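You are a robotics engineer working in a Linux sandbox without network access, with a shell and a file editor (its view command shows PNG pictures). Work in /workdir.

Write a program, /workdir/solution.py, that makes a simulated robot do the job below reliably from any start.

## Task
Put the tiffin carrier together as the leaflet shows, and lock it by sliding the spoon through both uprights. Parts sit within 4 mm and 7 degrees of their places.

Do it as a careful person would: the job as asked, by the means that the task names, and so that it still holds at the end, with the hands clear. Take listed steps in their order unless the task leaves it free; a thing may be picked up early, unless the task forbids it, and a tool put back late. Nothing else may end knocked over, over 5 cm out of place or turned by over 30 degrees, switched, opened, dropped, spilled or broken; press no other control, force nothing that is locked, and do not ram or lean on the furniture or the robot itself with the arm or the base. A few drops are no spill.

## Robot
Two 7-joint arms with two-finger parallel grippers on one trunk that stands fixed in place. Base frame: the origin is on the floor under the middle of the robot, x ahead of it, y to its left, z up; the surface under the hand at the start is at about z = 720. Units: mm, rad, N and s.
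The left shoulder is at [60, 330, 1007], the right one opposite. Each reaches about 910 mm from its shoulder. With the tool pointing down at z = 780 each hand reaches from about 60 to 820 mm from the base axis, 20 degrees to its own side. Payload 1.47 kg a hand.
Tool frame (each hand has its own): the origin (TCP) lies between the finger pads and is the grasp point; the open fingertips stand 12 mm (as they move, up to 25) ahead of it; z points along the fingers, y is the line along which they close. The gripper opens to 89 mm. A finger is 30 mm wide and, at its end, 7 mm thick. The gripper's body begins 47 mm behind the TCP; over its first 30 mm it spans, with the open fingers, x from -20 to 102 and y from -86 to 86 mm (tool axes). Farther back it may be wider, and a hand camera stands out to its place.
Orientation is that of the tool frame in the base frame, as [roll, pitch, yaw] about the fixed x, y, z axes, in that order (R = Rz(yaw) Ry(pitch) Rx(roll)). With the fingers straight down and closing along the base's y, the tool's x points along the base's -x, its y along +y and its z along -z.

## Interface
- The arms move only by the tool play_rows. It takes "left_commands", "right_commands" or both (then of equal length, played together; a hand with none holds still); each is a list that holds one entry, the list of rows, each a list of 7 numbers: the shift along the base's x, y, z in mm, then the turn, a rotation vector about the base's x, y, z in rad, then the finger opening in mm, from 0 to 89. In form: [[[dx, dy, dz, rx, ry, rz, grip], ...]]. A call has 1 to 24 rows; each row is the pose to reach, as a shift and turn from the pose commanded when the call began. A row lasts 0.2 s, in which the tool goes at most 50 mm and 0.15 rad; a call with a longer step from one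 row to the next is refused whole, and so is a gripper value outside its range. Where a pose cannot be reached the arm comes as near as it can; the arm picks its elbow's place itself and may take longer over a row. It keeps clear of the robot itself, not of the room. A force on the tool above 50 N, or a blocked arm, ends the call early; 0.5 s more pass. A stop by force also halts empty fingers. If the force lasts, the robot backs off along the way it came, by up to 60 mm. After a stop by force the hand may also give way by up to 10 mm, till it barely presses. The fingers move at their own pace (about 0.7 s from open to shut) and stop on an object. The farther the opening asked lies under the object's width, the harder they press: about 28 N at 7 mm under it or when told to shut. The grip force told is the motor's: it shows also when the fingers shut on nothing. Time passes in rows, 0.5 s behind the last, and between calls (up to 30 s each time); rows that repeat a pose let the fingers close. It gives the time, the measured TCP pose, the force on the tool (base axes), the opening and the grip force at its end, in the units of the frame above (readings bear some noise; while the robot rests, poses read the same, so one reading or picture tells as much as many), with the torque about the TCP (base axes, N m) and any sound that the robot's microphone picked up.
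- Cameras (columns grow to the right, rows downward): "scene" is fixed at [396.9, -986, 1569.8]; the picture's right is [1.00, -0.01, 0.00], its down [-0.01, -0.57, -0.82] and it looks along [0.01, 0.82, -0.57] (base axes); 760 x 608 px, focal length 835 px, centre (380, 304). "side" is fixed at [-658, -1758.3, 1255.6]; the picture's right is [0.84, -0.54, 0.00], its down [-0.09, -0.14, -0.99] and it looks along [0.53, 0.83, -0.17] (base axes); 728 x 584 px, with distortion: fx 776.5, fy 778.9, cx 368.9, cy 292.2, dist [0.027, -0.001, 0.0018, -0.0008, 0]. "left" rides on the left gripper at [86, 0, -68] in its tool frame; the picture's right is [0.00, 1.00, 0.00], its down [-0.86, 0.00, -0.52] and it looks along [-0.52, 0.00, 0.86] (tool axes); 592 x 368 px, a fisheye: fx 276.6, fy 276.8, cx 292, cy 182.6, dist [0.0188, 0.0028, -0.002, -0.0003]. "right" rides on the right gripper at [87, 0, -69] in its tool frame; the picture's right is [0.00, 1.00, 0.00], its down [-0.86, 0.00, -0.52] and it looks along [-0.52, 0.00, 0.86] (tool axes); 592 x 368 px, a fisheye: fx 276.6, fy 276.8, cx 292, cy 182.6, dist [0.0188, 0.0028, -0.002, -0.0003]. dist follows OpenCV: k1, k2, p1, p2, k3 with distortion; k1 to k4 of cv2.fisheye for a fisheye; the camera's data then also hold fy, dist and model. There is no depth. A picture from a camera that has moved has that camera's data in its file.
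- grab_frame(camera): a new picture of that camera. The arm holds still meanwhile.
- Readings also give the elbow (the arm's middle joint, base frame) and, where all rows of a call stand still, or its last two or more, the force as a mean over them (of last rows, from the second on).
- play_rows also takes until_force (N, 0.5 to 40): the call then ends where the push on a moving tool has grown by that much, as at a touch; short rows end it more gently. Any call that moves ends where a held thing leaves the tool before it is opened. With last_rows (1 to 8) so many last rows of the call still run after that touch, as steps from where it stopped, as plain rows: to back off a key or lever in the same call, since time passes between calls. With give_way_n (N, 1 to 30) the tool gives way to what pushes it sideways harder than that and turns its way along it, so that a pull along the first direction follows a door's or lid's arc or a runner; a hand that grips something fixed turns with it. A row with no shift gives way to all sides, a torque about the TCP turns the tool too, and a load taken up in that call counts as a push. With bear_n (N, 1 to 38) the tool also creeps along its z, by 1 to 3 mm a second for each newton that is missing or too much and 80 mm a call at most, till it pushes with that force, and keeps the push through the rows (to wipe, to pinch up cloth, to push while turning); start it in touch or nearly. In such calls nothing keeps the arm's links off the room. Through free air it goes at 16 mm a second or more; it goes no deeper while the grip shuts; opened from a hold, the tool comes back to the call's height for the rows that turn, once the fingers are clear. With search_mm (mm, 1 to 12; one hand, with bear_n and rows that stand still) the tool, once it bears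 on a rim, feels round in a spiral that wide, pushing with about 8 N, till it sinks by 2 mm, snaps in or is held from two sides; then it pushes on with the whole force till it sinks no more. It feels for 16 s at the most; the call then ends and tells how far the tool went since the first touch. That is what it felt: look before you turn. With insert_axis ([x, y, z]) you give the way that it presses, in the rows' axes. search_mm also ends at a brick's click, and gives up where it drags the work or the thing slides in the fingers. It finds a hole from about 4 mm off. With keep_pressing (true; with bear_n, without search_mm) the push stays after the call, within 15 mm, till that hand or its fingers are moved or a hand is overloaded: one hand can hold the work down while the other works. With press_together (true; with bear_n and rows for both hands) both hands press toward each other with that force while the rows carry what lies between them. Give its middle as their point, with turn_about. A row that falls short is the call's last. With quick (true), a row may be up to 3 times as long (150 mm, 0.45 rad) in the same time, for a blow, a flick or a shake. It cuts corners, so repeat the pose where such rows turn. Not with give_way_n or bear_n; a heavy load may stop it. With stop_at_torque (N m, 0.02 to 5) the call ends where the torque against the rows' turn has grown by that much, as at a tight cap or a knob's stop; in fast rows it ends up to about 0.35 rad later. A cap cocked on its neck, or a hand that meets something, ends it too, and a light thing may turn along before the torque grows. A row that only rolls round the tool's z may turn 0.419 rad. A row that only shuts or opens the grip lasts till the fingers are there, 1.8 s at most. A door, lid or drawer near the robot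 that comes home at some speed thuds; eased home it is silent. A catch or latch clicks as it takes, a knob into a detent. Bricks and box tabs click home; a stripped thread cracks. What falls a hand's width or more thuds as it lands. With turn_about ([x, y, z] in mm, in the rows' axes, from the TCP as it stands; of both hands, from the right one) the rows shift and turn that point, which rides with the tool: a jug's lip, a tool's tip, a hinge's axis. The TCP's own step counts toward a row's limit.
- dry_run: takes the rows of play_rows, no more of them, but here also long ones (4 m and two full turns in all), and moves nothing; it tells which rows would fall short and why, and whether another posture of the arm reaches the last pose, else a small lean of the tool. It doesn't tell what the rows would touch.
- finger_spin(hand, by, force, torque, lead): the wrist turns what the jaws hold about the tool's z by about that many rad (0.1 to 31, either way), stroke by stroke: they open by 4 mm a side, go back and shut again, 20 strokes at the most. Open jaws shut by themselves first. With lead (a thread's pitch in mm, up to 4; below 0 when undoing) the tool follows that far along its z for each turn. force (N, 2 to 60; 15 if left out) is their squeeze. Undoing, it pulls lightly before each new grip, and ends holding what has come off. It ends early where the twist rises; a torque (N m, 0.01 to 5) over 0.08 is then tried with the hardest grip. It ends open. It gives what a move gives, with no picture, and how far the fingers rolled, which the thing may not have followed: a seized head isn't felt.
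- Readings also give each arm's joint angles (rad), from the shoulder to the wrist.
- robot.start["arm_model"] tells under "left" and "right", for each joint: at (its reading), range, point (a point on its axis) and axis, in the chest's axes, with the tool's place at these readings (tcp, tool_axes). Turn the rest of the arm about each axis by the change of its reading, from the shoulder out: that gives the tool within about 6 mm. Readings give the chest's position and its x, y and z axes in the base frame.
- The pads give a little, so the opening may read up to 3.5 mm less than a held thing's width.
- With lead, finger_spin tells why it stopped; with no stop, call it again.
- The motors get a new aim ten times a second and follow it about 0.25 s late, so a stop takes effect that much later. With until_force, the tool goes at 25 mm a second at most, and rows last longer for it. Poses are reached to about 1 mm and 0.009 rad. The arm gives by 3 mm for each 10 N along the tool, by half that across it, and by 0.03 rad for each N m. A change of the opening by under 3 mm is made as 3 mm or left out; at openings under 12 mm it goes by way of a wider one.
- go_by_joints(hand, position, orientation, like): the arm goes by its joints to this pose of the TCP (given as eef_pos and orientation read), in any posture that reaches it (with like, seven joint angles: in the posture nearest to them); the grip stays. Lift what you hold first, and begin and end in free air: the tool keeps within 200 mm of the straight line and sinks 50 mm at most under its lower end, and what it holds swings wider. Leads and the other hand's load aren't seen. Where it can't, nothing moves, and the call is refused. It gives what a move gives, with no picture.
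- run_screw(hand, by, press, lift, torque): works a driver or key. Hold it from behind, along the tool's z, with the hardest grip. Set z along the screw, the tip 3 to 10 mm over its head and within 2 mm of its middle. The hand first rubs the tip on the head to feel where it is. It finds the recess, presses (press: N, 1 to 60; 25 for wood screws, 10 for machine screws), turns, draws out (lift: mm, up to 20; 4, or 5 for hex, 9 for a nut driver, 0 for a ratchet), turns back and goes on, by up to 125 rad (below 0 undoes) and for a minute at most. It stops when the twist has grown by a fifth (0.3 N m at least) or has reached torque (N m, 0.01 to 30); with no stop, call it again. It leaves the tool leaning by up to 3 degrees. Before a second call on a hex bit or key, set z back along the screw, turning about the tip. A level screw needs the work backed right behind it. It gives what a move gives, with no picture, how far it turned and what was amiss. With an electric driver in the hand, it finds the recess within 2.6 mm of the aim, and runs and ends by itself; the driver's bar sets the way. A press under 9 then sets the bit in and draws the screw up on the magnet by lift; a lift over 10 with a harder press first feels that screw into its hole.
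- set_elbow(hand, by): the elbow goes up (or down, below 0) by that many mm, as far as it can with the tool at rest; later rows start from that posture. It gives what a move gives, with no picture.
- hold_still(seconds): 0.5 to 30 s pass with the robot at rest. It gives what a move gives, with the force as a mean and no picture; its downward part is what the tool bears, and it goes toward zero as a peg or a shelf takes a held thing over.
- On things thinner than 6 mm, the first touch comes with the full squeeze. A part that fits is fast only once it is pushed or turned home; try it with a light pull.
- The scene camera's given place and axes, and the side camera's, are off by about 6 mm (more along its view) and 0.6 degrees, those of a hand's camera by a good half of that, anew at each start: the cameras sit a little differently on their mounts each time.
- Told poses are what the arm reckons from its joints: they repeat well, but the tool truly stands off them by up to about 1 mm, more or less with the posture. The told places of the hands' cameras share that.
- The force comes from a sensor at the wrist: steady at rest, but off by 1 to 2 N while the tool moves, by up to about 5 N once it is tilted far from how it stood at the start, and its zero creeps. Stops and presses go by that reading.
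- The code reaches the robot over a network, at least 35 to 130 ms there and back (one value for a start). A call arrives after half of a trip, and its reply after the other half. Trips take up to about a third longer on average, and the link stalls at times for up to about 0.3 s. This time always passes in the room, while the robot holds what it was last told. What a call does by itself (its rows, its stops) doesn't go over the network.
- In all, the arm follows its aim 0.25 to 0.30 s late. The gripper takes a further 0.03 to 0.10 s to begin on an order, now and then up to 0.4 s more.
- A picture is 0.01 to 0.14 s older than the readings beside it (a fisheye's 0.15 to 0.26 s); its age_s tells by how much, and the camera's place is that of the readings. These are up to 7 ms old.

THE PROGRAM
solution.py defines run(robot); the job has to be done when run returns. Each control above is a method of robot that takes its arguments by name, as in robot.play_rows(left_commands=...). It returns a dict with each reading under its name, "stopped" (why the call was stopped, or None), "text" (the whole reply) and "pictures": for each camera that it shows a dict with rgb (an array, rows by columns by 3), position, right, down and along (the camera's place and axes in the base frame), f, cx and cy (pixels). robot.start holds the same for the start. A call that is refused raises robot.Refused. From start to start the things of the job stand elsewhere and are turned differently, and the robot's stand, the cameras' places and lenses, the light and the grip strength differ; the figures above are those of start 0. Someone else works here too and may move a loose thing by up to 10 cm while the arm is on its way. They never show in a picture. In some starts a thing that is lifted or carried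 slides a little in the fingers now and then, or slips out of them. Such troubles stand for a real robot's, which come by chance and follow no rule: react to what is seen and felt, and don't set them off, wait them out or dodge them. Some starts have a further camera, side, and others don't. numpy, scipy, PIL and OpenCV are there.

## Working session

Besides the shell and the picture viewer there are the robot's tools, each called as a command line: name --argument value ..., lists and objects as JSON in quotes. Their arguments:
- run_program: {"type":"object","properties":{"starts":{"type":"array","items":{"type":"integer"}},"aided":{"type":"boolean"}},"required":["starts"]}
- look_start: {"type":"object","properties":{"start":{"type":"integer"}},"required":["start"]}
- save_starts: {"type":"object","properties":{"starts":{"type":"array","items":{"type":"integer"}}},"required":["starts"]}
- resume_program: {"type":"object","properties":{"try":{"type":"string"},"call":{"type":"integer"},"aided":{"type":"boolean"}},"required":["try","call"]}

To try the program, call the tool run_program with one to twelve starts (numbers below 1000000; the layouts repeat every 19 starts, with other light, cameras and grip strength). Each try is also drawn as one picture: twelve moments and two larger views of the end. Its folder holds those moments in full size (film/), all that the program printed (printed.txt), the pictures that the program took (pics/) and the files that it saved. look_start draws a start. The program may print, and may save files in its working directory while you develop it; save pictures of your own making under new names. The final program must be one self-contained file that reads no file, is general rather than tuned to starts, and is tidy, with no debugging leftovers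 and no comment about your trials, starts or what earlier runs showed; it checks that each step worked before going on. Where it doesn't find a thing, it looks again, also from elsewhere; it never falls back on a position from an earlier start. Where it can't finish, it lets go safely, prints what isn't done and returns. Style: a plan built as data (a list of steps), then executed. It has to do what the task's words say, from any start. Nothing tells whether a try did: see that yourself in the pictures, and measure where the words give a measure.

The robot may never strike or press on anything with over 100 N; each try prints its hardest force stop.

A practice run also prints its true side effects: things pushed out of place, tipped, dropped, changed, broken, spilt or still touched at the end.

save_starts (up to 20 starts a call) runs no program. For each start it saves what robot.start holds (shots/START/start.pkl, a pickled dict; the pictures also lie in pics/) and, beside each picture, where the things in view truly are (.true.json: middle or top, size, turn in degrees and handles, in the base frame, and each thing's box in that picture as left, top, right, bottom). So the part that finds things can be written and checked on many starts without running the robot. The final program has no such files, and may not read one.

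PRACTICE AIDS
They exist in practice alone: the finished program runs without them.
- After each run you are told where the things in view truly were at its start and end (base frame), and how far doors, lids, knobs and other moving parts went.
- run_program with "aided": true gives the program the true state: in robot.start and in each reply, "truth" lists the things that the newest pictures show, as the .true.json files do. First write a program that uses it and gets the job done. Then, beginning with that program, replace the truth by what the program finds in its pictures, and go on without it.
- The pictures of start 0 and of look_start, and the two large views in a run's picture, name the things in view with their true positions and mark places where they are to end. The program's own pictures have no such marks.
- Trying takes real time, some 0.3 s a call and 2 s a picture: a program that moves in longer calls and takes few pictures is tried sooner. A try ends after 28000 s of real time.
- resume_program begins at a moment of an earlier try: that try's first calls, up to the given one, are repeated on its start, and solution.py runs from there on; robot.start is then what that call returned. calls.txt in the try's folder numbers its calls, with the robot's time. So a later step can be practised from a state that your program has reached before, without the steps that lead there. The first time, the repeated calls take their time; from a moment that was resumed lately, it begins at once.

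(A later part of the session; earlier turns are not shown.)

```bash
cd /workdir && sed -n 1,330p src/e_job.py
```

```text
# ---------------------------------------------------------------- the job

@dataclass
class Step:
    """Bring a part home along a straight way. Places are in the frame's axes."""
    part: str
    home: tuple                         # of the part's origin
    way: tuple                          # from there outward
    clear: float                        # how far out the part is clear of the carrier
    stops: tuple                        # how far out it halts for a look; the last but one is past all uprights' edges
    seated: bool = True                 # whether its way ends against something
    hover: float = 0.0                  # how far above that way it is carried
    watched: bool = False               # whether the other hand watches it from the side


PLAN = [
    Step("deep tin", (0, 0, 3.7), (0, 0, 1), 207, (153, 135, 7)),
    Step("medium tin", (0, 0, 59.8), (0, 0, 1), 151, (107, 89, 7)),
    Step("shallow tin", (0, 0, 105.7), (0, 0, 1), 105, (71, 53, 7)),
    Step("lid", (0, 0, 141.8), (0, 0, 1), 69, (58, 40, 7)),
    Step("handle", (0, 0, 150.5), (0, 0, 1), 60, (32, 14, 7)),
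    Step("spoon", (17.9, 0, 175.6), (1, 0, 0), 165, (146, 133, 25, 14, 5), seated=False, hover=2.6, watched=True),
]

SURVEY = {"left": [(400, 430, 3.9), (520, 330, 2.1), (480, 130, 5.1)],      # x, y and yaw of the tool
          "right": [(400, -300, 2.4), (520, -200, 4.2), (480, 0, 1.2)]}
WORKSPACE, BACKGROUND = (200, 950, -480, 720), (520, 950, -480, 480)        # x0, x1, y0, y1
ATTEMPTS = 30
DETOUR = 100                            # the cost of a hold that has to be changed on the way
STEEPEST = 0.8                          # how far a tool may slant near the table
SLIDES = [pose((x, 0, z), (0, pivot, 0)) for pivot in (0, -0.06, 0.06, -0.15, 0.15, -0.3, 0.3)     # in the tool's axes
          for x, z in ((0, 0), (-5, 0), (5, 0), (0, 5), (0, 11), (0, 17), (0, 24))]
SLIDES += [pose(turn=(0, pivot, twist)) for pivot in (0, -0.08, 0.08) for twist in (-0.2, -0.1, 0.1, 0.2)]
TILTS = [pose(turn=turn) for turn in ((0, 0, 0), (0.2, 0, 0), (-0.2, 0, 0), (0, 0.2, 0), (0, -0.2, 0))]
MEETING_PLACES = [level((x, y, TABLE + 370), yaw) @ rolled(roll) for x in (400, 480, 560) for y in (-150, 0, 150)
                  for yaw in np.arange(12) * np.pi / 6 for roll in np.arange(24) * np.pi / 12]
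CONVINCING = 0.37                       # the least merit of a fit that is believed


class Job:
    def __init__(self, robot):
        self.hands = [Hand(robot, name) for name in ("left", "right")]
        self.hand = self.hands[0]       # the one at work
        self.loose = make_parts()       # by name; a part leaves when it is home
        self.frame = self.loose.pop("frame")
        self.carrier = replace(self.frame, name="carrier")      # the frame with all that is on it
        self.seat = np.zeros(3)         # how far its top part stands off its axis
        self.spoon_rest, self.leaflet = Part("spoon rest", spoon_rest_shape()), make_leaflet()
        self.first_places = []          # where the things stood at the beginning
        self.step = self.part = None    # the step in hand and its part
        self.misses = Counter()         # by hand and grasp, how often it has failed on the part as that lies now

    def partner(self, hand):
        return self.hands[hand is self.hands[0]]

    @property
    def idle(self):
        return self.partner(self.hand)

    def use(self, hand):
        self.hand = hand
        self.idle.park()

    def others(self, part):
        """The things on the table besides the part and the load."""
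        loads = [hand.held for hand in self.hands]
        return [thing for thing in (self.carrier, self.spoon_rest, self.leaflet, *self.loose.values())
                if thing is not part and thing not in loads and thing.pose is not None]

    def room(self, T):
        """How far the step's part is from the other things when it is at T."""
        return min(thing.shape.clearance(apply(inv(thing.pose) @ T, self.part.bulk)) for thing in self.others(self.part))

    def blockers(self, part):
        things = [(thing.shape, thing.pose) for thing in self.others(part) if thing not in (self.spoon_rest, self.leaflet)]
        return lambda view: view.own + things + (view.load if part is not self.hand.held else [])

    def turns(self):
        """The turns about the frame's axis at which the step can be done."""
        return max(self.frame.twins(np.eye(4)), self.part.twins(np.eye(4)), key=len)

    def place(self, turn, out):
        """The part's pose so far out on its way."""
        return self.carrier.pose @ turn @ level(np.add(self.step.home, np.multiply(self.step.way, out)))

    def progress(self, T):
        """For the part at T: its turn, how far out it is, and its distance and angle off its way."""
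        turn = min(self.turns(), key=lambda turn: norm(difference(self.place(turn, 0), T)[3:]))
        out = apply(inv(self.place(turn, 0)), T[:3, 3]) @ self.step.way
        off = difference(T, self.place(turn, out))
        return turn, out, norm(off[:3]), norm(off[3:]) if self.part.period else tilt_of(T)

    def in_carrier(self, T):
        _, out, distance, _ = self.progress(T)
        return -20 < out < self.step.clear and distance < 40

    # ------------------------------------------------------------ looking

    def tour(self, shift=(0, 0, 0)):
        """Pictures of the whole table, by hand. A hand with a load goes last."""
        views = {}
        for hand in sorted(self.hands, key=lambda hand: bool(hand.held)):
            self.use(hand)
            hand.grip, views[hand] = hand.grip if hand.held else 89, []
            for place in np.add(SURVEY[hand.name], shift):
                hand.travel(pointing_down((*place[:2], TABLE + 340), place[2]))
                views[hand].append(hand.picture())
        return views

    def survey(self):
        """Calibrate the cameras and find all parts."""
        things, views = [self.carrier, *self.loose.values()], self.tour()
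        for hand in self.hands:
            calibrate(hand, views[hand], [], (10, 7, 5, 3, 2, 1.5, 1, 1))
        for thing in things:
            self.spot(thing, sum(views.values(), []), WORKSPACE)
        landmarks = [(thing.shape, thing.pose, self.blockers(thing)) for thing in things if thing.pose is not None]
        for hand in self.hands:
            calibrate(hand, views[hand], landmarks, (2, 1.5, 1, 1, 1))
        for thing in things:
            if not self.spot(thing, sum(views.values(), [])):
                self.hunt(thing)
        self.spot(self.leaflet, sum(views.values(), []), BACKGROUND)
        self.first_places = np.array([thing.pose[:2, 3] for thing in things])
        self.spoon_rest.pose = self.loose["spoon"].pose

    def search(self, part, views, region):
        """(handicap, fit) for the places in the region where the part may be; the unlikelier has to fit better."""
        blockers = self.blockers(part)
        fits = [(0.01, search_lying(part, lie, views, blockers, region)) for lie in part.lies]
        if part is self.part and inside(region, self.carrier.pose):
            guesses = [self.place(turn, out) @ tilt for turn in self.turns()[:2] for tilt in TILTS
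                       for out in np.arange(-6, self.step.clear - 8, 6)]
            fits.append((0.03, fit_loosely(part.shape, guesses, views, blockers, 4)))
        if part is self.part and part.pickups and len(views) > 1:
            fits.append((0.05, search_leaning(part, views, blockers, region)))
        return [(handicap, f) for handicap, f in fits if f.shown.min() > 8 and part.lowest(f.pose) > TABLE - (6 if part.profile else 2.5)]

    def spot(self, part, views, region=None):
        """Update the part's pose if the views show it there or, with a region, anywhere in that."""
        fits = self.search(part, views, region) if region else []
        if part.pose is not None:
            spread = ON_TABLE if part.lies_flat() and not part.fallen else PERCHED
            fits.append((0, fit(part.shape, part.pose, views, self.blockers(part), spread)))
        if part is self.part:           # it cannot be on the table under the carrier
            fits = [(handicap, f) for handicap, f in fits if f.pose[2, 3] > TABLE + 1.5 or gap(f.pose, self.carrier.pose) > 60]
        doubt, found = cheapest((handicap - f.merit, f.pose) for handicap, f in fits)
        if doubt > -CONVINCING:
            return False
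        if part.profile:                # a flat part's roll does not show
            found = unrolled(found)
        before = found if part.pose is None else part.pose
        part.pose = min(part.twins(found), key=lambda T: norm(difference(T, before)[3:]))
        return True

    def find(self, part):
        """Look for a part where it should be, then around there, then everywhere."""
        carrier, part.face_up = self.carrier, False
        if part.fallen:
            views = [view for turn in (-1.6, 1.6) for view in self.study(part, self.hand.over(part.pose, turn))]
        else:
            views = self.study(part, self.hand.aim)
        if inside(around(part.pose, 150), carrier.pose):
            if self.spot(carrier, views) or self.spot(carrier, views, around(carrier.pose)):
                self.align(views)
        if not part.fallen and self.spot(part, views):
            return
        if not self.spot(part, views, around(part.pose, 250)):
            self.hunt(part)
        if not self.hand.held:
            self.use(min(self.hands, key=lambda hand: norm(hand.shoulder - part.pose[:3, 3])))
            lengthwise = self.hand.over(part.pose, wrap(yaw_of(part.pose) - self.hand.bearing(part.pose), np.pi))
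            views += self.study(part, lengthwise)
            if not self.spot(part, views[-2:], around(part.pose, 60)):
                raise Setback(f"the {part.name} is not where it seemed to be")
            part.face_up = bool(part.profile) and self.rests_on_bowl(part, views)

    def rests_on_bowl(self, part, views):
        """Whether the spoon lies free on the table with the rim of its bowl clearly above that."""
        found = fit(part.shape, part.pose, views, self.blockers(part), LOOSE)
        rim = apply(found.pose, np.array([BOWL_X, 0, 0]))[2] - TABLE
        return found.merit > 0.5 and 2.5 < rim < 10 and self.room(part.pose) > 3

    def hunt(self, part):
        """Search the whole table for the part, each time from other places."""
        for shift in ((-40, 50, 0.3), (40, -50, -0.3)):
            views = sum(self.tour(shift).values(), [])
            if part is self.part:
                self.spot(self.carrier, views, WORKSPACE)
            if self.spot(part, views, WORKSPACE):
                return
        raise Stuck(f"the {part.name} cannot be found")

    def vantages(self, part, near):
        """The tool poses to the two sides of near from which the part shows best."""
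        hand, blockers, across = self.hand, self.blockers(part), level((0, 0, 0), yaw_of(near))

        def worth(tool):
            camera = Camera(hand, tool)
            own_eye = apply(inv(part.pose), camera.pose[:3, 3])
            points, tangents, weights, _ = part.shape.outline(own_eye)
            weights = weights * camera.sees(apply(part.pose, points), blockers(camera))
            weights *= norm(np.cross(tangents, unit(own_eye - points)), axis=1) / norm(own_eye - points, axis=1)
            return min(weights[points[:, 0] > 0].sum(), weights[points[:, 0] < 0].sum()) / (1 + hand.strain(tool) / 20)

        centre = pose(part.pose[:3, 3], rotvec(near)) if hand.held else pointing_down(part.pose[:3, 3], yaw_of(near))
        return [max((hand.aloft(pose(apply(across, np.array([x, side * y, 0]))) @ centre)
                     for x in (-50, 10, 70) for y in (60, 110, 160)), key=worth) for side in (-1, 1)]

    def study(self, part, near):
        """Pictures of the part from both sides of near."""
        views = []
        for tool in sorted(self.vantages(part, near), key=lambda T: gap(T, self.hand.aim)):
            self.hand.travel(tool)
            views += self.look()
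        return views

    def side_view(self):
        view, hand = self.idle.picture(), self.hand
        view.own.append((hand_shape(hand.opening, whole=True), hand.tool))
        view.load = [(hand.held.shape, hand.load)]
        return view

    def look(self, just_taken=False):
        """The working hand's picture, and the other's if it is watching. They tell how the load sits."""
        hand, part = self.hand, self.hand.held
        views = [hand.picture()]
        if not part:
            return views
        views += [] if self.idle.parked else [self.side_view()]
        blockers, watched = self.blockers(part), len(views) > 1
        kept = fit(part.shape, hand.load, views, blockers, SLID if just_taken or watched else SNUG, (2, 1.5, 1, 1))
        slid = fit_loosely(part.shape, [hand.tool @ slide @ hand.hold for slide in SLIDES], views, blockers, 3)
        best = slid if slid.merit > max(kept.merit + (0.01 if watched else 0.1), CONVINCING) else kept
        if best.best_share < 0.27:
            raise Setback(f"the {part.name} cannot be made out in the fingers")
        if just_taken or watched or part.shift(hand.load, best.pose) > 2.5:
            hold = inv(hand.tool) @ best.pose
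            hand.hold = unrolled(hold) @ rolled(np.pi * (hold[2, 2] < 0)) if part.profile else hold
        for view in views:
            view.load = [(part.shape, hand.load)]
        return views

    def align(self, views):
        """Refine the carrier's pose by the frame's own edges."""
        carrier, blockers = self.carrier, self.blockers(self.carrier)
        stack = [(carrier.shape, carrier.pose)]
        frame = fit(self.frame.shape, carrier.pose, views, lambda view: blockers(view) + stack, ON_TABLE, (1.5, 1, 1, 1))
        if frame.seen > 120:
            carrier.pose = frame.pose

    def check_carrier(self, views):
        carrier = self.carrier
        now = fit(carrier.shape, carrier.pose, views, self.blockers(carrier), (3, 3, 0.02, 1e-4, 1e-4, 0.01))
        if now.seen > 35 and (now.best_share < 0.27 or gap(now.pose, carrier.pose) > 4 / len(views)):
            raise Setback("the carrier has moved")

    def post_watcher(self, tools):
        """Bring the idle hand to the side of the load's way, if there is room, and take its bearings by the carrier."""
        watcher, carrier = self.idle, self.carrier
        cost, post = self.best_post(self.hand, tools)
        if cost < np.inf and watcher.can_follow([post]):
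            watcher.grip = 89
            watcher.travel(post)
            seen = fit(carrier.shape, carrier.pose, [self.side_view()], self.blockers(carrier), SHIFTED)
            if seen.merit < 0.3:
                raise Setback("the carrier has moved")
            watcher.tool = carrier.pose @ inv(seen.pose) @ watcher.tool

    # ------------------------------------------------------------ choosing

    def crowding(self, hand, tools, grasp):
        """What it costs that the arm, open for this grasp, comes near other things at these tool poses."""
        if max(map(slant_of, tools)) > STEEPEST:
            return np.inf
        body = hand_shape(grasp.opening, whole=True)
        points = np.vstack([apply(thing.pose, thing.bulk) for thing in self.others(self.part)])
        room = min(body.clearance(apply(inv(T), points[norm(points - T[:3, 3], axis=1) < 240])) for T in tools)
        tall, forearm = points[points[:, 2] > TABLE + 120], np.vstack([hand.forearm(T) for T in tools])
        room = min(room, cdist(tall, forearm).min(initial=np.inf) - FOREARM_RADIUS)
        return np.inf if room < 1 else max(16 - room, 0) ** 2 / 12

    def best_post(self, hand, tools):
        """(cost, tool pose) of the partner's best place for a side view while the hand is at these tool poses."""
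        watcher, carrier, busy = self.partner(hand), self.carrier, hand.footprint(tools)

        def cost(post):
            way = [pose(share * difference(watcher.rest, post)[:3]) @ post for share in (0, 0.2, 0.4, 0.6)]
            room = norm(watcher.footprint(way)[:, None] - busy, axis=-1).min()
            slant = np.cos(yaw_of(post) - yaw_of(carrier.pose))
            return np.inf if room < 150 else watcher.strain(post) + 8 * slant ** 2 + (max(220 - room, 0) / 30) ** 2

        posts = [pointing_down(apply(level(carrier.pose[:3, 3], yaw), np.array([distance, 0, 310])), yaw, lean)
                 for yaw in np.arange(0, 2 * np.pi, 0.2) for distance, lean in ((130, -0.45), (180, -0.6))]
        return cheapest((cost(post), post) for post in posts)

    def easiest_turn(self, hand, hold):
        """(cost, turn) of the easiest way to bring the part home with this hold."""
        best = np.inf, None
        for turn in self.turns():
            tools = [self.place(turn, out) @ inv(hold) for out in np.linspace(0, self.step.clear, 4)]
            cost = max(map(hand.strain, tools))
            if cost < best[0]:
                cost += self.crowding(hand, tools, self.part.grasps[0])
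            if cost < best[0] and self.step.watched:
                cost += min(self.best_post(hand, tools)[0], 25)
            best = cheapest([best, (cost, turn)])
        return best

    def direct_cost(self, hand, grasp):
        """What it costs to bring the part home with this grasp."""
        return self.easiest_turn(hand, inv(grasp.carrying))[0] if grasp in self.part.grasps else np.inf

    def choose_grasp(self):
        """Choose a hand and its grasp; return the turn to the part's twin on which it is used."""
        part, options = self.part, []
        grasps = [*part.pickups, *(() if part.fallen and part.profile else part.grasps),
                  *(part.presses if part.lowest(part.pose) < TABLE + 10 else ())]
        detours = {hand: DETOUR + min(self.direct_cost(self.partner(hand), part.grasps[0]), 30) for hand in self.hands}
        for hand, grasp in itertools.product(self.hands, grasps):
            onward = None
            for twin in part.twins(np.eye(4)):
                tools = [raised(part.pose @ twin @ grasp.closing, height) for height in (0, 35, 70, 140, 210)]
                cost = grasp.cost + 10 * self.misses[hand, grasp] + max(map(hand.strain, tools[:3])) + (hand is not self.hand)
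                if cost < np.inf and lowest_point(tools[0], grasp.opening) + grasp.deeper > TABLE + 0.4:
                    onward = min(self.direct_cost(hand, grasp), detours[hand]) if onward is None else onward
                    options.append((cost + onward + self.crowding(hand, tools, grasp), hand, grasp, twin))
        for _, hand, grasp, twin in affordable(options, 12):
```

```bash
cd /workdir && sed -n 331,660p src/e_job.py
```

```text
            closing = part.pose @ twin @ grasp.closing
            self.use(hand)
            if hand.can_follow([hand.aloft(hand.aim), hand.aloft(closing), closing]):
                hand.grasp = grasp
                return twin
        raise Setback(f"the {part.name} cannot be reached")

    def free_places(self, turns=8):
        """Level poses on bare table, among or before the places where the things stood."""
        ground = Delaunay(np.vstack([self.first_places, self.first_places * (0, 1) + (380, 0)]))
        spots = np.mgrid[WORKSPACE[0]:WORKSPACE[1]:20, WORKSPACE[2]:WORKSPACE[3]:20].reshape(2, -1).T
        taken = np.vstack([apply(thing.pose, thing.bulk)[:, :2] for thing in self.others(self.part)])
        return [level((*spot, TABLE), yaw) for spot in spots[ground.find_simplex(spots) >= 0]
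                if norm(taken - spot, axis=1).min() > 85 for yaw in np.arange(turns) * 2 * np.pi / turns]

    def meeting_cost(self, own, other):
        """What it costs that the working and the idle hand meet at these tool poses, each from its own side."""
        hand, idle, slants = self.hand, self.idle, np.array([slant_of(own), slant_of(other)])
        if slants.max() > 1.7 or hand.side * (hand.wrist(own) - idle.wrist(other))[1] < 150:
            return np.inf
        over_carrier = max(250 - gap(at_height(own, TABLE), self.carrier.pose), 0)
        return hand.strain(own) + max(idle.strain(other), idle.strain(drawn_back(other, 90))) + 4 * slants @ slants + (over_carrier / 60) ** 2

    # ------------------------------------------------------------ handling

    def reach_for(self):
        """Bring a hand to the part, ready to close on it or press it. Returns the pose of the twin that is meant."""
        twin = self.choose_grasp()
        hand, grasp, part, planned = self.hand, self.hand.grasp, self.part, self.part.pose

        def closing():
            return part.pose @ twin @ grasp.closing

        self.misses[hand, grasp] += 1
        hand.grip = grasp.opening
        hand.travel(closing())
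        hand.feel_to(hand.within_reach(raised(closing(), 65)))
        if not self.spot(part, self.look(), around(part.pose)):
            raise Setback(f"the {part.name} is not where it was")
        if part.shift(planned, part.pose) > 18:
            self.misses.clear()
            raise Setback(f"the {part.name} has moved")
        hand.feel_to(raised(closing(), 50))
        hand.feel_to(raised(closing(), 2 + grasp.deeper / 3 if grasp.deeper else 0), touch=4)
        if not self.spot(part, self.look()) or gap(closing(), hand.tool) > 5 + grasp.deeper / 2:
            raise Setback(f"the {part.name} is not between the fingers")
        if grasp.deeper:
            hand.go(raised(closing(), 3))
            if not hand.go(drawn_back(closing(), -grasp.deeper), step=1, touch=3):
                hand.go(drawn_back(hand.aim, -1))
        else:
            hand.go(closing())
        return part.pose @ twin

    def pick_up(self, T):
        hand, part = self.hand, self.part
        hand.take(part, T)
        self.misses.clear()
        part.fallen = bool(part.profile) and hand.grasp in part.pickups and not part.face_up
        if not self.in_carrier(hand.load):
            hand.go(raised(hand.aim, 25), step=10)
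        self.look(just_taken=True)

    def drag(self):
        """Drag the part, on which the shut fingers are pressing, to a place with room to pick it up."""
        hand, part = self.hand, self.part
        shifts = [difference(T, part.pose)[:3] * (1, 1, 0) for T in self.free_places(1)]
        options = [(norm(shift) / 10 + hand.strain(pose(shift) @ hand.aim), shift) for shift in shifts if norm(shift) > 30]
        least = min(self.room(part.pose), 8) - 0.5
        for _, shift in affordable(options, 80):
            way = [pose(share * shift) for share in np.linspace(0.1, 1, 10)]
            rooms = [self.room(T @ part.pose) for T in way]
            if min(rooms) > least and rooms[-1] > 8 and self.crowding(hand, [T @ hand.aim for T in way], hand.grasp) < np.inf:
                hand.go(way[-1] @ hand.aim, touch=10)
                part.pose, part.fallen = way[-1] @ part.pose, True
                break
        hand.go(raised(hand.aim, 35))

    def meet(self, offers):
        """Bring the load before the idle hand, in the air.

        An offer begins with a cost and that hand's tool pose in the load's frame; the hand halts short of
        that pose. Returns the offer that was taken, or None if the hands cannot meet.
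        """
        hand, idle, grip = self.hand, self.idle, inv(self.hand.hold)
        options = [(offer[0] + self.meeting_cost(T @ grip, T @ offer[1]), T, offer)
                   for offer in affordable(offers, 6) for T in MEETING_PLACES]
        for _, T, offer in affordable(options, 40):
            own, other = T @ grip, T @ offer[1]
            if hand.can_follow([hand.aloft(hand.aim), own]) and idle.can_follow([drawn_back(other, 90), other]):
                hand.travel(own)
                idle.grip = 89
                idle.travel(drawn_back(other, 90))
                return offer
        return None

    def tell_side(self):
        """Show a flat load edge-on to the idle hand, to learn which of its sides is the upper one."""
        hand, part = self.hand, self.part
        if not self.meet([(0, rolled(roll) @ pointing_down((BOWL_X - 20, 0, 20), 0)) for roll in (-np.pi / 2, np.pi / 2)]):
            raise Stuck(f"the {part.name} cannot be shown to the other hand")
        views = self.look()
        upright, flipped = (fit(part.profile, hand.load @ rolled(roll), views[1:], self.blockers(part), SLID)
                            for roll in (0, np.pi))
        if flipped.merit > upright.merit:
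            hand.hold = hand.hold @ rolled(np.pi)
        part.fallen = False
        self.idle.park()

    def hand_over(self):
        """Pass the load to the other hand. False if the hold does not allow that."""
        giver, taker, part = self.hand, self.idle, self.part
        body, offers = apply(inv(giver.hold), hand_shape(giver.grasp.opening, whole=True).bulk()), []
        for grasp, twin in itertools.product([*part.grasps, *part.pickups], part.twins(np.eye(4))):
            tool = drawn_back(twin @ grasp.closing, -grasp.deeper)
            if hand_shape(grasp.opening, whole=True).clearance(apply(inv(tool), body)) > 8:
                offers.append((grasp.cost + min(self.direct_cost(taker, grasp), DETOUR), tool, grasp, twin))
        offer = self.meet(offers)
        if not offer:
            return False
        _, tool, taker.grasp, twin = offer
        taker.grip = taker.grasp.opening
        for distance in (45, 0):
            self.look()
            taker.feel_to(drawn_back(giver.load @ tool, distance), touch=4)
        taker.take(part, giver.load @ twin)
        self.hand = taker
        giver.release()
        self.withdraw()
        self.look(just_taken=True)
        return True

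    def withdraw(self):
        """Take the idle hand away from the working one."""
        idle = self.idle
        if gap(idle.aim, self.hand.aim) < 150:
            idle.release()
            idle.go(idle.within_reach(drawn_back(idle.aim, 70)), step=10)
        idle.park()

    def approach(self):
        """Make sure of the carrier's place; return the turn to use and the pictures."""
        hand, carrier, expected = self.hand, self.carrier, self.carrier.pose
        turn = self.easiest_turn(hand, hand.hold)[1]
        views = self.study(carrier, self.place(turn, self.step.clear) @ inv(hand.hold))
        if not (self.spot(carrier, views[-1:], around(expected)) and self.spot(carrier, views)):
            self.find(carrier)
            raise Setback("the carrier is not where it was")
        if gap(carrier.pose, expected) > 10:
            raise Setback("the carrier is not where it was")
        self.align(views)
        return turn, views

    def thread(self):
        """Bring the load from stop to stop, looking at each and feeling its way between them."""
        hand, step = self.hand, self.step
        turn, views = self.approach()

        def tool(out):
            nesting = self.part.round_plan and out <= step.stops[-1]
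            return pose(self.carrier.pose[:3, :3] @ self.seat * nesting + step.hover * UP) @ self.place(turn, out) @ inv(hand.hold)

        def look_and_correct(out):
            latest = self.look()
            self.check_carrier(latest)
            if out >= step.stops[0]:
                views.append(latest[0])
                self.align(views)
            if np.abs(difference(tool(out), hand.aim) * (1, 1, 1, 100, 100, 100)).max() > 0.4:
                hand.feel_to(tool(out), step=2, touch=4)

        hand.travel(tool(step.clear))
        hand.feel_to(tool(step.clear))
        if step.watched:
            self.post_watcher([tool(out) for out in np.linspace(0, step.clear, 4)])
        outward = self.place(turn, 0)[:3, :3] @ step.way
        for out, end in zip((step.clear, *step.stops), step.stops):
            look_and_correct(out)
            if out - end > 20:
                hand.feel_to(tool(end), touch=4)
                continue
            before = hand.force()
            if not hand.go(tool(end), step=1.5, touch=3) or (hand.force() - before) @ outward > 1.0:
                raise Setback(f"the {step.part} has met an upright")
        look_and_correct(step.stops[-1])

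    def slide(self, end, **how):
        """Move the load along its way, from where it is, till it is that far out. False after a touch."""
        turn, out, _, _ = self.progress(self.hand.load)
        shift = self.place(turn, end)[:3, 3] - self.place(turn, out)[:3, 3]
        return self.hand.go(pose(shift) @ self.hand.aim, **how)

    def insert(self):
        hand, step = self.hand, self.step
        _, out, distance, angle = self.progress(hand.load)
        if not (-20 < out < step.stops[-2] + 2 and distance < 4 and angle < 0.09):
            self.back_off()
            self.thread()
        end = -4 if step.seated else 0
        touched = not self.slide(end, step=1, touch=3)
        if touched and step.seated and 1.5 < self.progress(hand.load)[1] < 8:
            self.slide(end, step=1, touch=8)
        out = self.progress(hand.load)[1]
        if touched and out > (4.5 if step.seated else 2.5):
            raise Setback(f"the {step.part} has stopped {out:.0f} mm short")
        self.let_go(hand.load)

    def let_go(self, T):
        """Leave the load at T."""
        self.part.pose = T
        self.hand.release()
        self.hand.feel_to(raised(self.hand.aim, 35))

    def put_down(self, places):
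        """Put the load down at the easiest of these places. False if none will do."""
        hand, grip = self.hand, inv(self.hand.hold)
        options = [(hand.strain(T @ grip) + gap(T, self.carrier.pose) / 30, T) for T in places]
        cost, place = cheapest((cost + self.crowding(hand, [T @ grip], hand.grasp), T) for cost, T in affordable(options, 80))
        if cost == np.inf:
            return False
        hand.travel(place @ grip)
        if hand.go(hand.within_reach(raised(place @ grip, 40)), touch=4):
            hand.go(raised(place @ grip, -30), step=1.5, touch=3)
        self.let_go(place)
        return True

    def set_aside(self):
        """Put the load down as it was laid out, within easy reach. False if the hold does not allow that."""
        return self.put_down([self.spoon_rest.pose] if self.part.lies[0].height else self.free_places())

    def get_rid(self):
        """Put the load down on bare table, however it sits in the fingers."""
        if not self.put_down([pointing_down(T[:3, 3] + 50 * UP, yaw_of(T)) @ self.hand.hold for T in self.free_places()]):
            raise Stuck(f"there is no room to put the {self.part.name} down")
        self.part.fallen = True

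    def back_off(self):
        """Rise clear of everything, with the load if there is one."""
        hand = self.hand
        if not hand.held:
            hand.release()
        elif self.in_carrier(hand.load) and not self.slide(self.step.clear, touch=10):
            raise Setback(f"the {self.part.name} is caught in the carrier")
        hand.go(hand.aloft(hand.aim))
        self.withdraw()
        for hand in self.hands:
            if hand.cramped:
                hand.unwind()

    def take_stock(self):
        """See what has become of the part. True if it is home."""
        hand, part = self.hand, self.part
        self.back_off()
        if hand.held:
            try:
                self.look()
                return False
            except Setback:
                self.get_rid()
        self.find(part)
        part.fallen &= not self.in_carrier(part.pose)
        _, out, distance, angle = self.progress(part.pose)
        return abs(out) < 2.8 and distance < 3.5 and angle < 0.09

    def advance(self):
        """Take the part and bring it home or, if the hold does not allow that, prepare a better one."""
        if not self.hand.held:
            found = self.reach_for()
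            if self.hand.grasp in self.part.presses:
                return self.drag()
            self.pick_up(found)
        if self.part.fallen:
            self.tell_side()
        if self.hand.grasp in self.part.grasps and self.easiest_turn(self.hand, self.hand.hold)[0] < np.inf:
            self.insert()
        elif not (self.set_aside() or self.hand_over()):
            self.get_rid()

    def carry_out(self, step):
        """Each round but the first begins by checking what the one before has achieved."""
        self.step, self.part = step, self.loose[step.part]
        for attempt in range(ATTEMPTS):
            try:
                if attempt and self.take_stock():
                    return self.add_to_carrier()
                self.advance()
            except Setback as setback:
                print(f"Setback: {setback}.")
        raise Stuck(f"the {step.part} would not go home")

    def add_to_carrier(self):
        part, carrier, height = self.loose.pop(self.step.part), self.carrier, self.step.home[2]
        if self.step.seated:
            self.seat = np.clip(apply(inv(carrier.pose), part.pose[:3, 3]), -1.8, 1.8) * (1, 1, 0)
            rim = [Lie([(z + height, marks) for z, marks in part.lies[0].plan[:1]])]
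            self.carrier = replace(carrier, shape=carrier.shape.joined(part.shape, self.seat + height * UP),
                                   lies=rim if part.round_plan else carrier.lies)

    def leave(self):
        """Put down what is still held and clear the hands."""
        self.hand = max(self.hands, key=lambda hand: (bool(hand.held), hand is self.hand))
        self.back_off()
        if self.hand.held and not self.set_aside():
            self.get_rid()
        self.hand.park()


def run(robot):
    job, left = Job(robot), list(PLAN)
    try:
        job.survey()
        while left:
            job.carry_out(left[0])
            print(f"The {left.pop(0).part} is in place.")
    except (Stuck, Setback, robot.Refused) as reason:
        print(f"Stopping: {reason}. Not done: {', '.join(step.part for step in left)}.")
    try:
        job.leave()
    except (Stuck, Setback, robot.Refused) as reason:
        print(f"The hands are not clear: {reason}.")
```

```bash
cd /workdir && cat dev/hook.py dev/ed.py dev/t_fall.py dev/t_spoon.py dev/t_align2.py; ls dev runs
```

```text
# ======== debug hook (dev builds only)
import pickle as _pk, time as _tm, traceback as _tb, base64 as _b64, zlib as _z
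_LOG=[]; _S={'t':0,'job':None,'truth':None,'n':0,'rel':None,'ck':{}}
_RESUME=None
def _f(a,n=1): return '['+' '.join('%.*f'%(n,v) for v in a)+']'
def _say(*a): _LOG.append(('say','%d %.0fs '%(_S['n'],_S['t'])+' '.join(map(str,a))))
_print=print
def print(*a): _print(*a); _say('PRINT',*a)
_DZ={'leaflet':133,'spoon':-1.6,'lid':13,'handle':36.3,'carrier':99,'deep tin':31,'medium tin':26,'shallow tin':21}
def _true(name):
    key={'carrier':'frame'}.get(name,name).split()[0]
    for t in _S['truth'] or []:
        if key in t['name']: return t
def _err(part,T):
    t=_true(part.name)
    if not t: return ''
    c=apply(T,np.array([0,96*(part.name=='leaflet'),_DZ[part.name]]))
    return 'err %s yaw %.1f tilt %.1f/%s'%(_f(c-t['centre']),np.degrees(wrap(yaw_of(T)-np.radians(t['yaw']),part.period or 1e-9)),np.degrees(tilt_of(T)),t['tilt'])
class _Robot:
    def __init__(s,r,start): s.r=r; s.start=start; s.Refused=r.Refused
    def __getattr__(s,n):
        def call(**k):
            _S['n']+=1
            try: r=getattr(s.r,n)(**k)
            except s.Refused as e: _say('REFUSED',n,e); raise
            _S['t']=r.get('time',_S['t'])
            if r.get('truth'): _S['truth']=r.get('truth')
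            if n=='go_by_joints': _say('joints',r[k['hand']+'_joint angles'])
            if n=='dry_run' and 'short' in r['text']: _say('dry',r['text'][:200])
            if n in('play_rows','hold_still'):
                j=_S['job']; h=[x for x in ('left','right') if x+'_commands' in k]; h=h[0] if h else j.hand.name
                extra=[l[:90] for l in r['text'].split('\n') if l and not l.startswith(('time','left_','right_','chest','left joints','head pan','right joints','stopped in row','truth'))]
                if r['stopped'] or extra or n=='hold_still': _say(n,(r['stopped'] or '')[:70],extra,_f(r[h+'_eef_pos']),'F',_f(r[h+'_wrist_force'],2),'w',r[h+'_grip_width'])
                t=j.part and r.get('truth') and _true(j.part.name)
                if t:
                    T=pose(r[h+'_eef_pos'],Rotation.from_euler('xyz',r[h+'_orientation']).as_rotvec())
                    held=j.hand and j.hand.held
                    rel=np.r_[apply(inv(T),np.array(t['centre'])) if held else t['centre'],np.degrees(wrap(np.radians(t['yaw'])-(yaw_of(T) if held else 0))),t['tilt']]
                    if _S['rel'] is None or np.abs(rel-_S['rel']).max()>1.9:
                        _S['rel']=rel; _say('   TRUE',j.part.name,'in tool' if held else 'at',_f(rel),t['foot_top_z'],'tool',_f(T[:3,3],0),'w',r[h+'_grip_width'])
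            return r
        return call
_picture=Hand.picture
def _pic(s):
    v=_picture(s); j=_S['job']; v.index=sum(e[0]=='view' for e in _LOG)
    _LOG.append(('view',dict(i=v.index,hand=s.name,tool=v.tool,mount=s.mount,opening=s.opening,held=s.held and s.held.name,hold=s.hold,truth=_S['truth'],jpg=cv2.imencode('.png',v.rgb)[1],loose={k:p.pose for k,p in j.loose.items()},carrier=j.carrier.pose)))
    return v
Hand.picture=_pic
_fit=fit
def fit(shape,start,views,*a,**k):
    f=_fit(shape,start,views,*a,**k); _S.setdefault('fits',[]).append(f); return f
def _ff(f): return '%.2f%s%d'%(f.merit,_f(f.confirmed/(f.shown+3),2),f.seen)
def _wrap(name,after):
    old=getattr(Job,name)
    def new(s,*a,**k):
        _S['fits']=[]; _S['hold']=s.hand.hold
        try: r=old(s,*a,**k)
        except Setback:
            _say(name,'raised',[_ff(f) for f in _S['fits'][-4:]]); raise
        after(s,r,*a,**k); return r
    setattr(Job,name,new)
def _best(): return ' '.join(_ff(f) for f in sorted(_S['fits'],key=lambda f:-f.merit)[:2])
_wrap('spot',lambda s,r,p,views,region=None:_say('spot',p.name,[v.index for v in views],r,' '.join('%d:'%(100*h)+_ff(f) for h,f in (_S['cands'] if region else [])),'last',_ff(_S['fits'][-1]) if _S['fits'] else '',*((_f(p.pose[:3,3]),'%.1f'%np.degrees(yaw_of(p.pose)),_err(p,p.pose)) if p.pose is not None else ())))
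_wrap('look',lambda s,v,**k:s.hand.held and _say('hold',[w.index for w in v],s.hand.held.name,'kept',_ff(_S['fits'][0]),'slid',_ff(max(_S['fits'][1:],key=lambda f:f.merit)),'NEW' if s.hand.hold is not _S['hold'] else '',_f(s.hand.hold[:3,3]),_f(np.degrees(rotvec(pose(turn=(np.pi,0,0))@s.hand.hold))),'w',s.hand.opening,_err(s.hand.held,s.hand.load)))
_wrap('align',lambda s,r,views:_say('align',_best(),_f(s.carrier.pose[:2,3]),'%.1f'%np.degrees(yaw_of(s.carrier.pose)),_err(s.carrier,s.carrier.pose)))
_wrap('check_carrier',lambda s,r,v:_say('check',[w.index for w in v],_best(),_f(difference(_S['fits'][-1].pose,s.carrier.pose)[:2])))
_wrap('post_watcher',lambda s,r,t:_say('watcher',_f(s.idle.aim[:3,3]),'%.0f'%np.degrees(yaw_of(s.idle.aim)),_best(),_S['fits'] and _f(difference(_S['fits'][-1].pose,s.carrier.pose)*(1,1,1,57,57,57))))
def _truly(s):
    t,c=_true(s.part.name),_true('carrier')
    return 'TRULY %s yaw %.0f tilt %s'%(_f(apply(inv(level(np.array(c['centre'])-99*UP,np.radians(c['yaw']))),np.array(t['centre'])-_DZ[s.part.name]*UP)),np.degrees(wrap(np.radians(t['yaw']-c['yaw']),np.pi)),t['tilt']) if t and c else ''
_wrap('take_stock',lambda s,r:s.hand.held or _say('home',s.part.name,r,_f(s.progress(s.part.pose)[1:],2),_truly(s)))
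_wrap('choose_grasp',lambda s,r:_say('=== grasp',s.part.name,s.hand.name,_f(s.hand.grasp.closing[:3,3]),_f(s.hand.grasp.closing[:3,2],2),_f(s.hand.grasp.closing[:3,0],2),'twin %.0f'%np.degrees(yaw_of(r))))
_wrap('meet',lambda s,r,o:_say('=== meet',r is not None,*[(h.name,_f(h.tool[:3,3],0),'z',_f(h.tool[:3,2],2),'x',_f(h.tool[:3,0],2)) for h in (s.hand,s.idle)]))
_wrap('tell_side',lambda s,r:_say('=== side',[_ff(f) for f in _S['fits'][-2:]],_err(s.part,s.hand.load)))
_wrap('hand_over',lambda s,r:_say('=== handed over',r,s.hand.name,_err(s.part,s.hand.load)))
_wrap('rests_on_bowl',lambda s,r,p,v:_say('=== face up',r,_best(),'rim %.1f'%(apply(_S['fits'][-1].pose,np.array([BOWL_X,0,0]))[2]-720),_err(p,p.pose)))
_wrap('drag',lambda s,r:_say('=== dragged to',_f(s.part.pose[:3,3]),_err(s.part,s.part.pose)))
_wrap('put_down',lambda s,r,p:_say('=== put down',r,_f(s.part.pose[:3,3])))
_unwind=Hand.unwind
def _unwound(s): _say('=== unwind',s.name); _unwind(s); _say('=== unwound',_f(s.tool[:3,3]))
Hand.unwind=_unwound
_cand=Job.search
def _cands(s,*a): _S['cands']=_cand(s,*a); return _S['cands']
Job.search=_cands
_let=Job.let_go
def _let_go(s,T): _say('let go',_f((inv(s.carrier.pose)@s.hand.load)[:3,3]),_truly(s)); _let(s,T)
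Job.let_go=_let_go
_carry=Job.carry_out
def _carry_out(s,step):
    _S['ck'][step.part]=dict(n=_S['n'],hands=[{k:getattr(h,k) for k in ('mount','aim','grip','tool','opening','roll')} for h in s.hands],hand=s.hands.index(s.hand),loose={k:p.pose for k,p in s.loose.items()},carrier=s.carrier.pose,first=s.first_places,rest=s.spoon_rest.pose,seat=s.seat)
    _say('######## STEP',step.part); _carry(s,step)
Job.carry_out=_carry_out
_init=Job.__init__
def _new(s,r): _init(s,r); _S['job']=s
Job.__init__=_new
_run=run
def run(robot):
    start=robot.start
    if _RESUME:
        start,name,ck=_pk.loads(_z.decompress(_b64.b64decode(_RESUME))); _S['n']=ck['n']
        def survey(s):
            for h,d in zip(s.hands,ck['hands']): h.__dict__.update(d)
            for k,T in ck['loose'].items(): s.loose[k].pose=T
            s.hand=s.hands[ck['hand']]; s.carrier.pose=ck['carrier']; s.first_places=ck['first'] if 'rest' in ck else np.array([T[:2,3] for T in ck['first'].values()]); s.spoon_rest.pose=ck['rest'] if 'rest' in ck else ck['first']['spoon']; s.seat=ck.get('seat',np.zeros(3))
        done=[]
        while PLAN[0].part!=name: done.append(PLAN.pop(0))
        def survey2(s):
            for st in done: s.step=st; s.carrier.pose=s.loose[st.part].pose=np.eye(4); s.add_to_carrier()
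            survey(s)
        Job.survey=survey2
    t0=_tm.process_time()
    try: _run(_Robot(robot,start))
    except Exception: print(_tb.format_exc())
    finally:
        _say('cpu %.0f'%(_tm.process_time()-t0))
        open('log.txt','w').write('\n'.join(e[1] for e in _LOG if e[0]=='say')+'\n')
        _pk.dump(({k:v for k,v in start.items()},[e[1] for e in _LOG if e[0]=='view']),open('views.pkl','wb'))
        _pk.dump(_S['ck'],open('ck.pkl','wb'))
G='/workdir/src/a_geometry.py'; V='/workdir/src/b_vision.py'; P='/workdir/src/c_parts.py'; H='/workdir/src/d_hand.py'; J='/workdir/src/e_job.py'; K='/workdir/dev/hook.py'
def sub(f,a,b):
    s=open(f).read(); assert s.count(a)==1,(f,a,s.count(a)); open(f,'w').write(s.replace(a,b))
def between(f,a,b,new):
    s=open(f).read(); i=s.index(a); j=s.index(b,i); open(f,'w').write(s[:i]+new+s[j:])
# offline: find fallen parts in recorded views
import sys; sys.path.insert(0,'/workdir/dev')
from rv import *
def job_at(R,i,name):
    job=Job(Fake(R.start)); job.hands=[R.hands['left'],R.hands['right']]; r=R.rec[i]; job.hand=R.hands[r['hand']]
    for st in PLAN:
        job.step=st
        if st.part==name: break
        job.carrier.pose=job.loose[st.part].pose=np.eye(4); job.add_to_carrier()
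    job.carrier.pose=r['carrier']
    for k,p in job.loose.items(): p.pose=r['loose'][k]
    job.spoon_rest.pose=[q for q in R.rec if q['held']][0]['loose']['spoon']; job.part=job.loose[name]
    return job
if __name__=='__main__':
  ims=[]
  for a in sys.argv[1:]:
    run,name,ids=a.split(':'); ids=list(map(int,ids.split(',')))
    R=Run(run); job=job_at(R,ids[0],name); views=[R.view(i) for i in ids]; p=job.part; t0=time.process_time()
    t=[t for t in R.rec[ids[0]]['truth'] if name in t['name']]
    fits=[f for _,f in job.search(p,views,around(p.pose,250))]
    print(a,'true',t and (t[0]['centre'],t[0]['yaw'],t[0]['tilt']),'%.0fs'%(time.process_time()-t0))
    for f in fits: print('   %.2f'%f.merit,f.confirmed/(f.shown+3),f.shown,None if f.pose is None else (f.pose[:3,3],np.degrees(Rotation.from_matrix(f.pose[:3,:3]).as_euler('xyz'))))
    b=best_of(fits)
    ims+=[lab(draw(v,[(p.shape,b.pose)],1,job.blockers(p)),i) for v,i in zip(views[:2],ids)]
  mont(ims,2)
# spoon hold episodes in the logs: grasp, times, true tilt and opening, how it ended
import re,glob,sys
for f in sorted(glob.glob('runs/0[12]*/log.txt')):
    r=int(f[5:8])
    if r not in map(int,sys.argv[1:]): continue
    L=open(f).read().split('\n'); i=[k for k,l in enumerate(L) if 'STEP spoon' in l]
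    if not i: continue
    out=[]; cur=None
    for l in L[i[0]:]:
        m=re.match(r'(\d+) (\d+)s',l)
        if not m: continue
        t=int(m[2])
        if '=== grasp spoon' in l or 'handed over True' in l:
            g='bowl' if 'handed' in l or float(l.split('[')[1].split()[0])>60 else 'shaft'; cur=[g,None,[]]; out.append(cur)
        m=re.search(r'TRUE spoon in tool \[(\S+) (\S+) (\S+) (\S+) (\S+)\] \[(\S+), (\S+)\].* w (\S+)',l)
        if m and cur and abs(float(m[3]))<75 and float(m[8])<31 and abs(float(m[2]))<40:
            if cur[1] is None: cur[1]=t
            cur[2].append('%d:z%.0f/t%.0f/w%.0f'%(t-cur[1],float(m[3]),float(m[5]),float(m[8])))
        if cur and cur[1] and ('left the fingers' in l or 'let go' in l): cur[2].append('%d:%s'%(t-cur[1],'LOST' if 'left the' in l else 'go')); cur=None
    print(f[5:-8],' | '.join(c[0]+' '+' '.join(c[2][:1]+c[2][1:][-5:]) for c in out if c[1]))
# compare ways of estimating the frame's pose before an insertion
import sys,re; sys.path.insert(0,'/workdir/dev')
from t_fall import *
from collections import defaultdict
res=defaultdict(list)
for f in sorted(glob.glob('runs/0[12]*/log.txt')):
    if int(f[5:8]) not in map(int,sys.argv[2:]): continue
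    R=Run(f.split('/')[1]); step=None; ids=None; cases=[]
    for l in open(f):
        if 'STEP' in l: step=l.split('STEP ')[1].strip()
        m=re.search(r'spot carrier \[(\d+), (\d+)\] True',l)
        if m: ids=[int(m[1]),int(m[2])]
        m=re.search(r'check \[(\d+)',l)
        if m and ids:
            ids.append(int(m[1]))
            if len(ids)==4: cases.append((step,ids)); ids=None
    for step,ids in cases:
        if step=='lid': continue
        try: true=R.true(ids[-1],'frame')
        except Exception: continue
        job=job_at(R,ids[-1],step); c=job.carrier; views=[R.view(i) for i in ids]
        for v,i in zip(views,ids): v.load=[(job.part.shape,v.tool@R.rec[i+1]['hold'])] if R.rec[i+1]['hand']==R.rec[i]['hand'] else v.load
        bl=job.blockers(c); st=[(c.shape,c.pose)]; sb=lambda v:bl(v)+st
        T0=R.rec[ids[0]]['carrier']; T0=nudged(true,np.r_[0.7,-0.7,0,0,0,0.01])
        w2=fit(c.shape,T0,views[:2],bl,ON_TABLE).pose; w4=fit(c.shape,w2,views,bl,ON_TABLE,(1.5,1,1,1)).pose
        f2=fit(job.frame.shape,w2,views[:2],sb,ON_TABLE,(1.5,1,1,1)).pose; f4=fit(job.frame.shape,w2,views,sb,ON_TABLE,(1.5,1,1,1)).pose
        both=Shape(); both.solids=c.shape.solids; both.samples=np.vstack([c.shape.samples,job.frame.shape.samples,job.frame.shape.samples])
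        b4=fit(both,w2,views,bl,ON_TABLE,(1.5,1,1,1)).pose
        est=dict(w2=w2,w4=w4,f2=f2,f4=f4,b4=b4,mid=nudged(w4,difference(f4,w4)/2))
        for k,T in est.items():
            D=inv(true)@T; res[step,k].append((D[0,3],D[1,3],wrap(yaw_of(D),np.pi)*60))
pickle.dump(dict(res),open(sys.argv[1],'wb'))
dev:
ba.pkl
ba.py
base.py
build.sh
cam.py
crop.py
drop.py
drop_foot.py
drop_near.py
ed.py
hook.py
mont.py
off.py
phys.py
resume.py
rv.py
t_align.py
t_align2.py
t_cal.py
t_fall.py
t_handle.py
t_handle2.py
t_hold.py
t_land.py
t_leaf.py
t_leaf2.py
t_meet.py
t_opts.py
t_peaks.py
t_plan.py
t_search.py
t_side.py
t_side2.py
t_slips.py
t_spoon.py
t_two.py
t_watch.py
vis.py

runs:
002_start0
003_start0
004_start0
005_start0
005_start12
007_start0
008_start1
008_start10
008_start13
008_start14
008_start16
008_start2
008_start25
008_start3
008_start4
008_start6
008_start8
008_start9
009_start1
010_start0
011_start25
011_start26
011_start28
012_start27
012_start29
012_start30
012_start32
012_start34
012_start36
012_start37
012_start41
012_start43
012_start45
012_start47
012_start63
013_start0
013_start1
013_start2
013_start3
013_start4
013_start6
014_start100
014_start101
014_start102
014_start103
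014_start104
014_start105
014_start106
014_start107
014_start108
014_start109
014_start110
014_start111
015_start111
015_start17
015_start18
015_start5
016_start101
016_start103
016_start112
016_start113
016_start114
016_start115
016_start116
016_start117
016_start118
016_start119
016_start120
016_start121
017_start0
017_start1
017_start4
017_start7
018_start7
019_start0
019_start7
020_start101
020_start116
020_start120
020_start122
020_start123
020_start124
020_start125
020_start126
020_start127
020_start128
020_start129
020_start130
```

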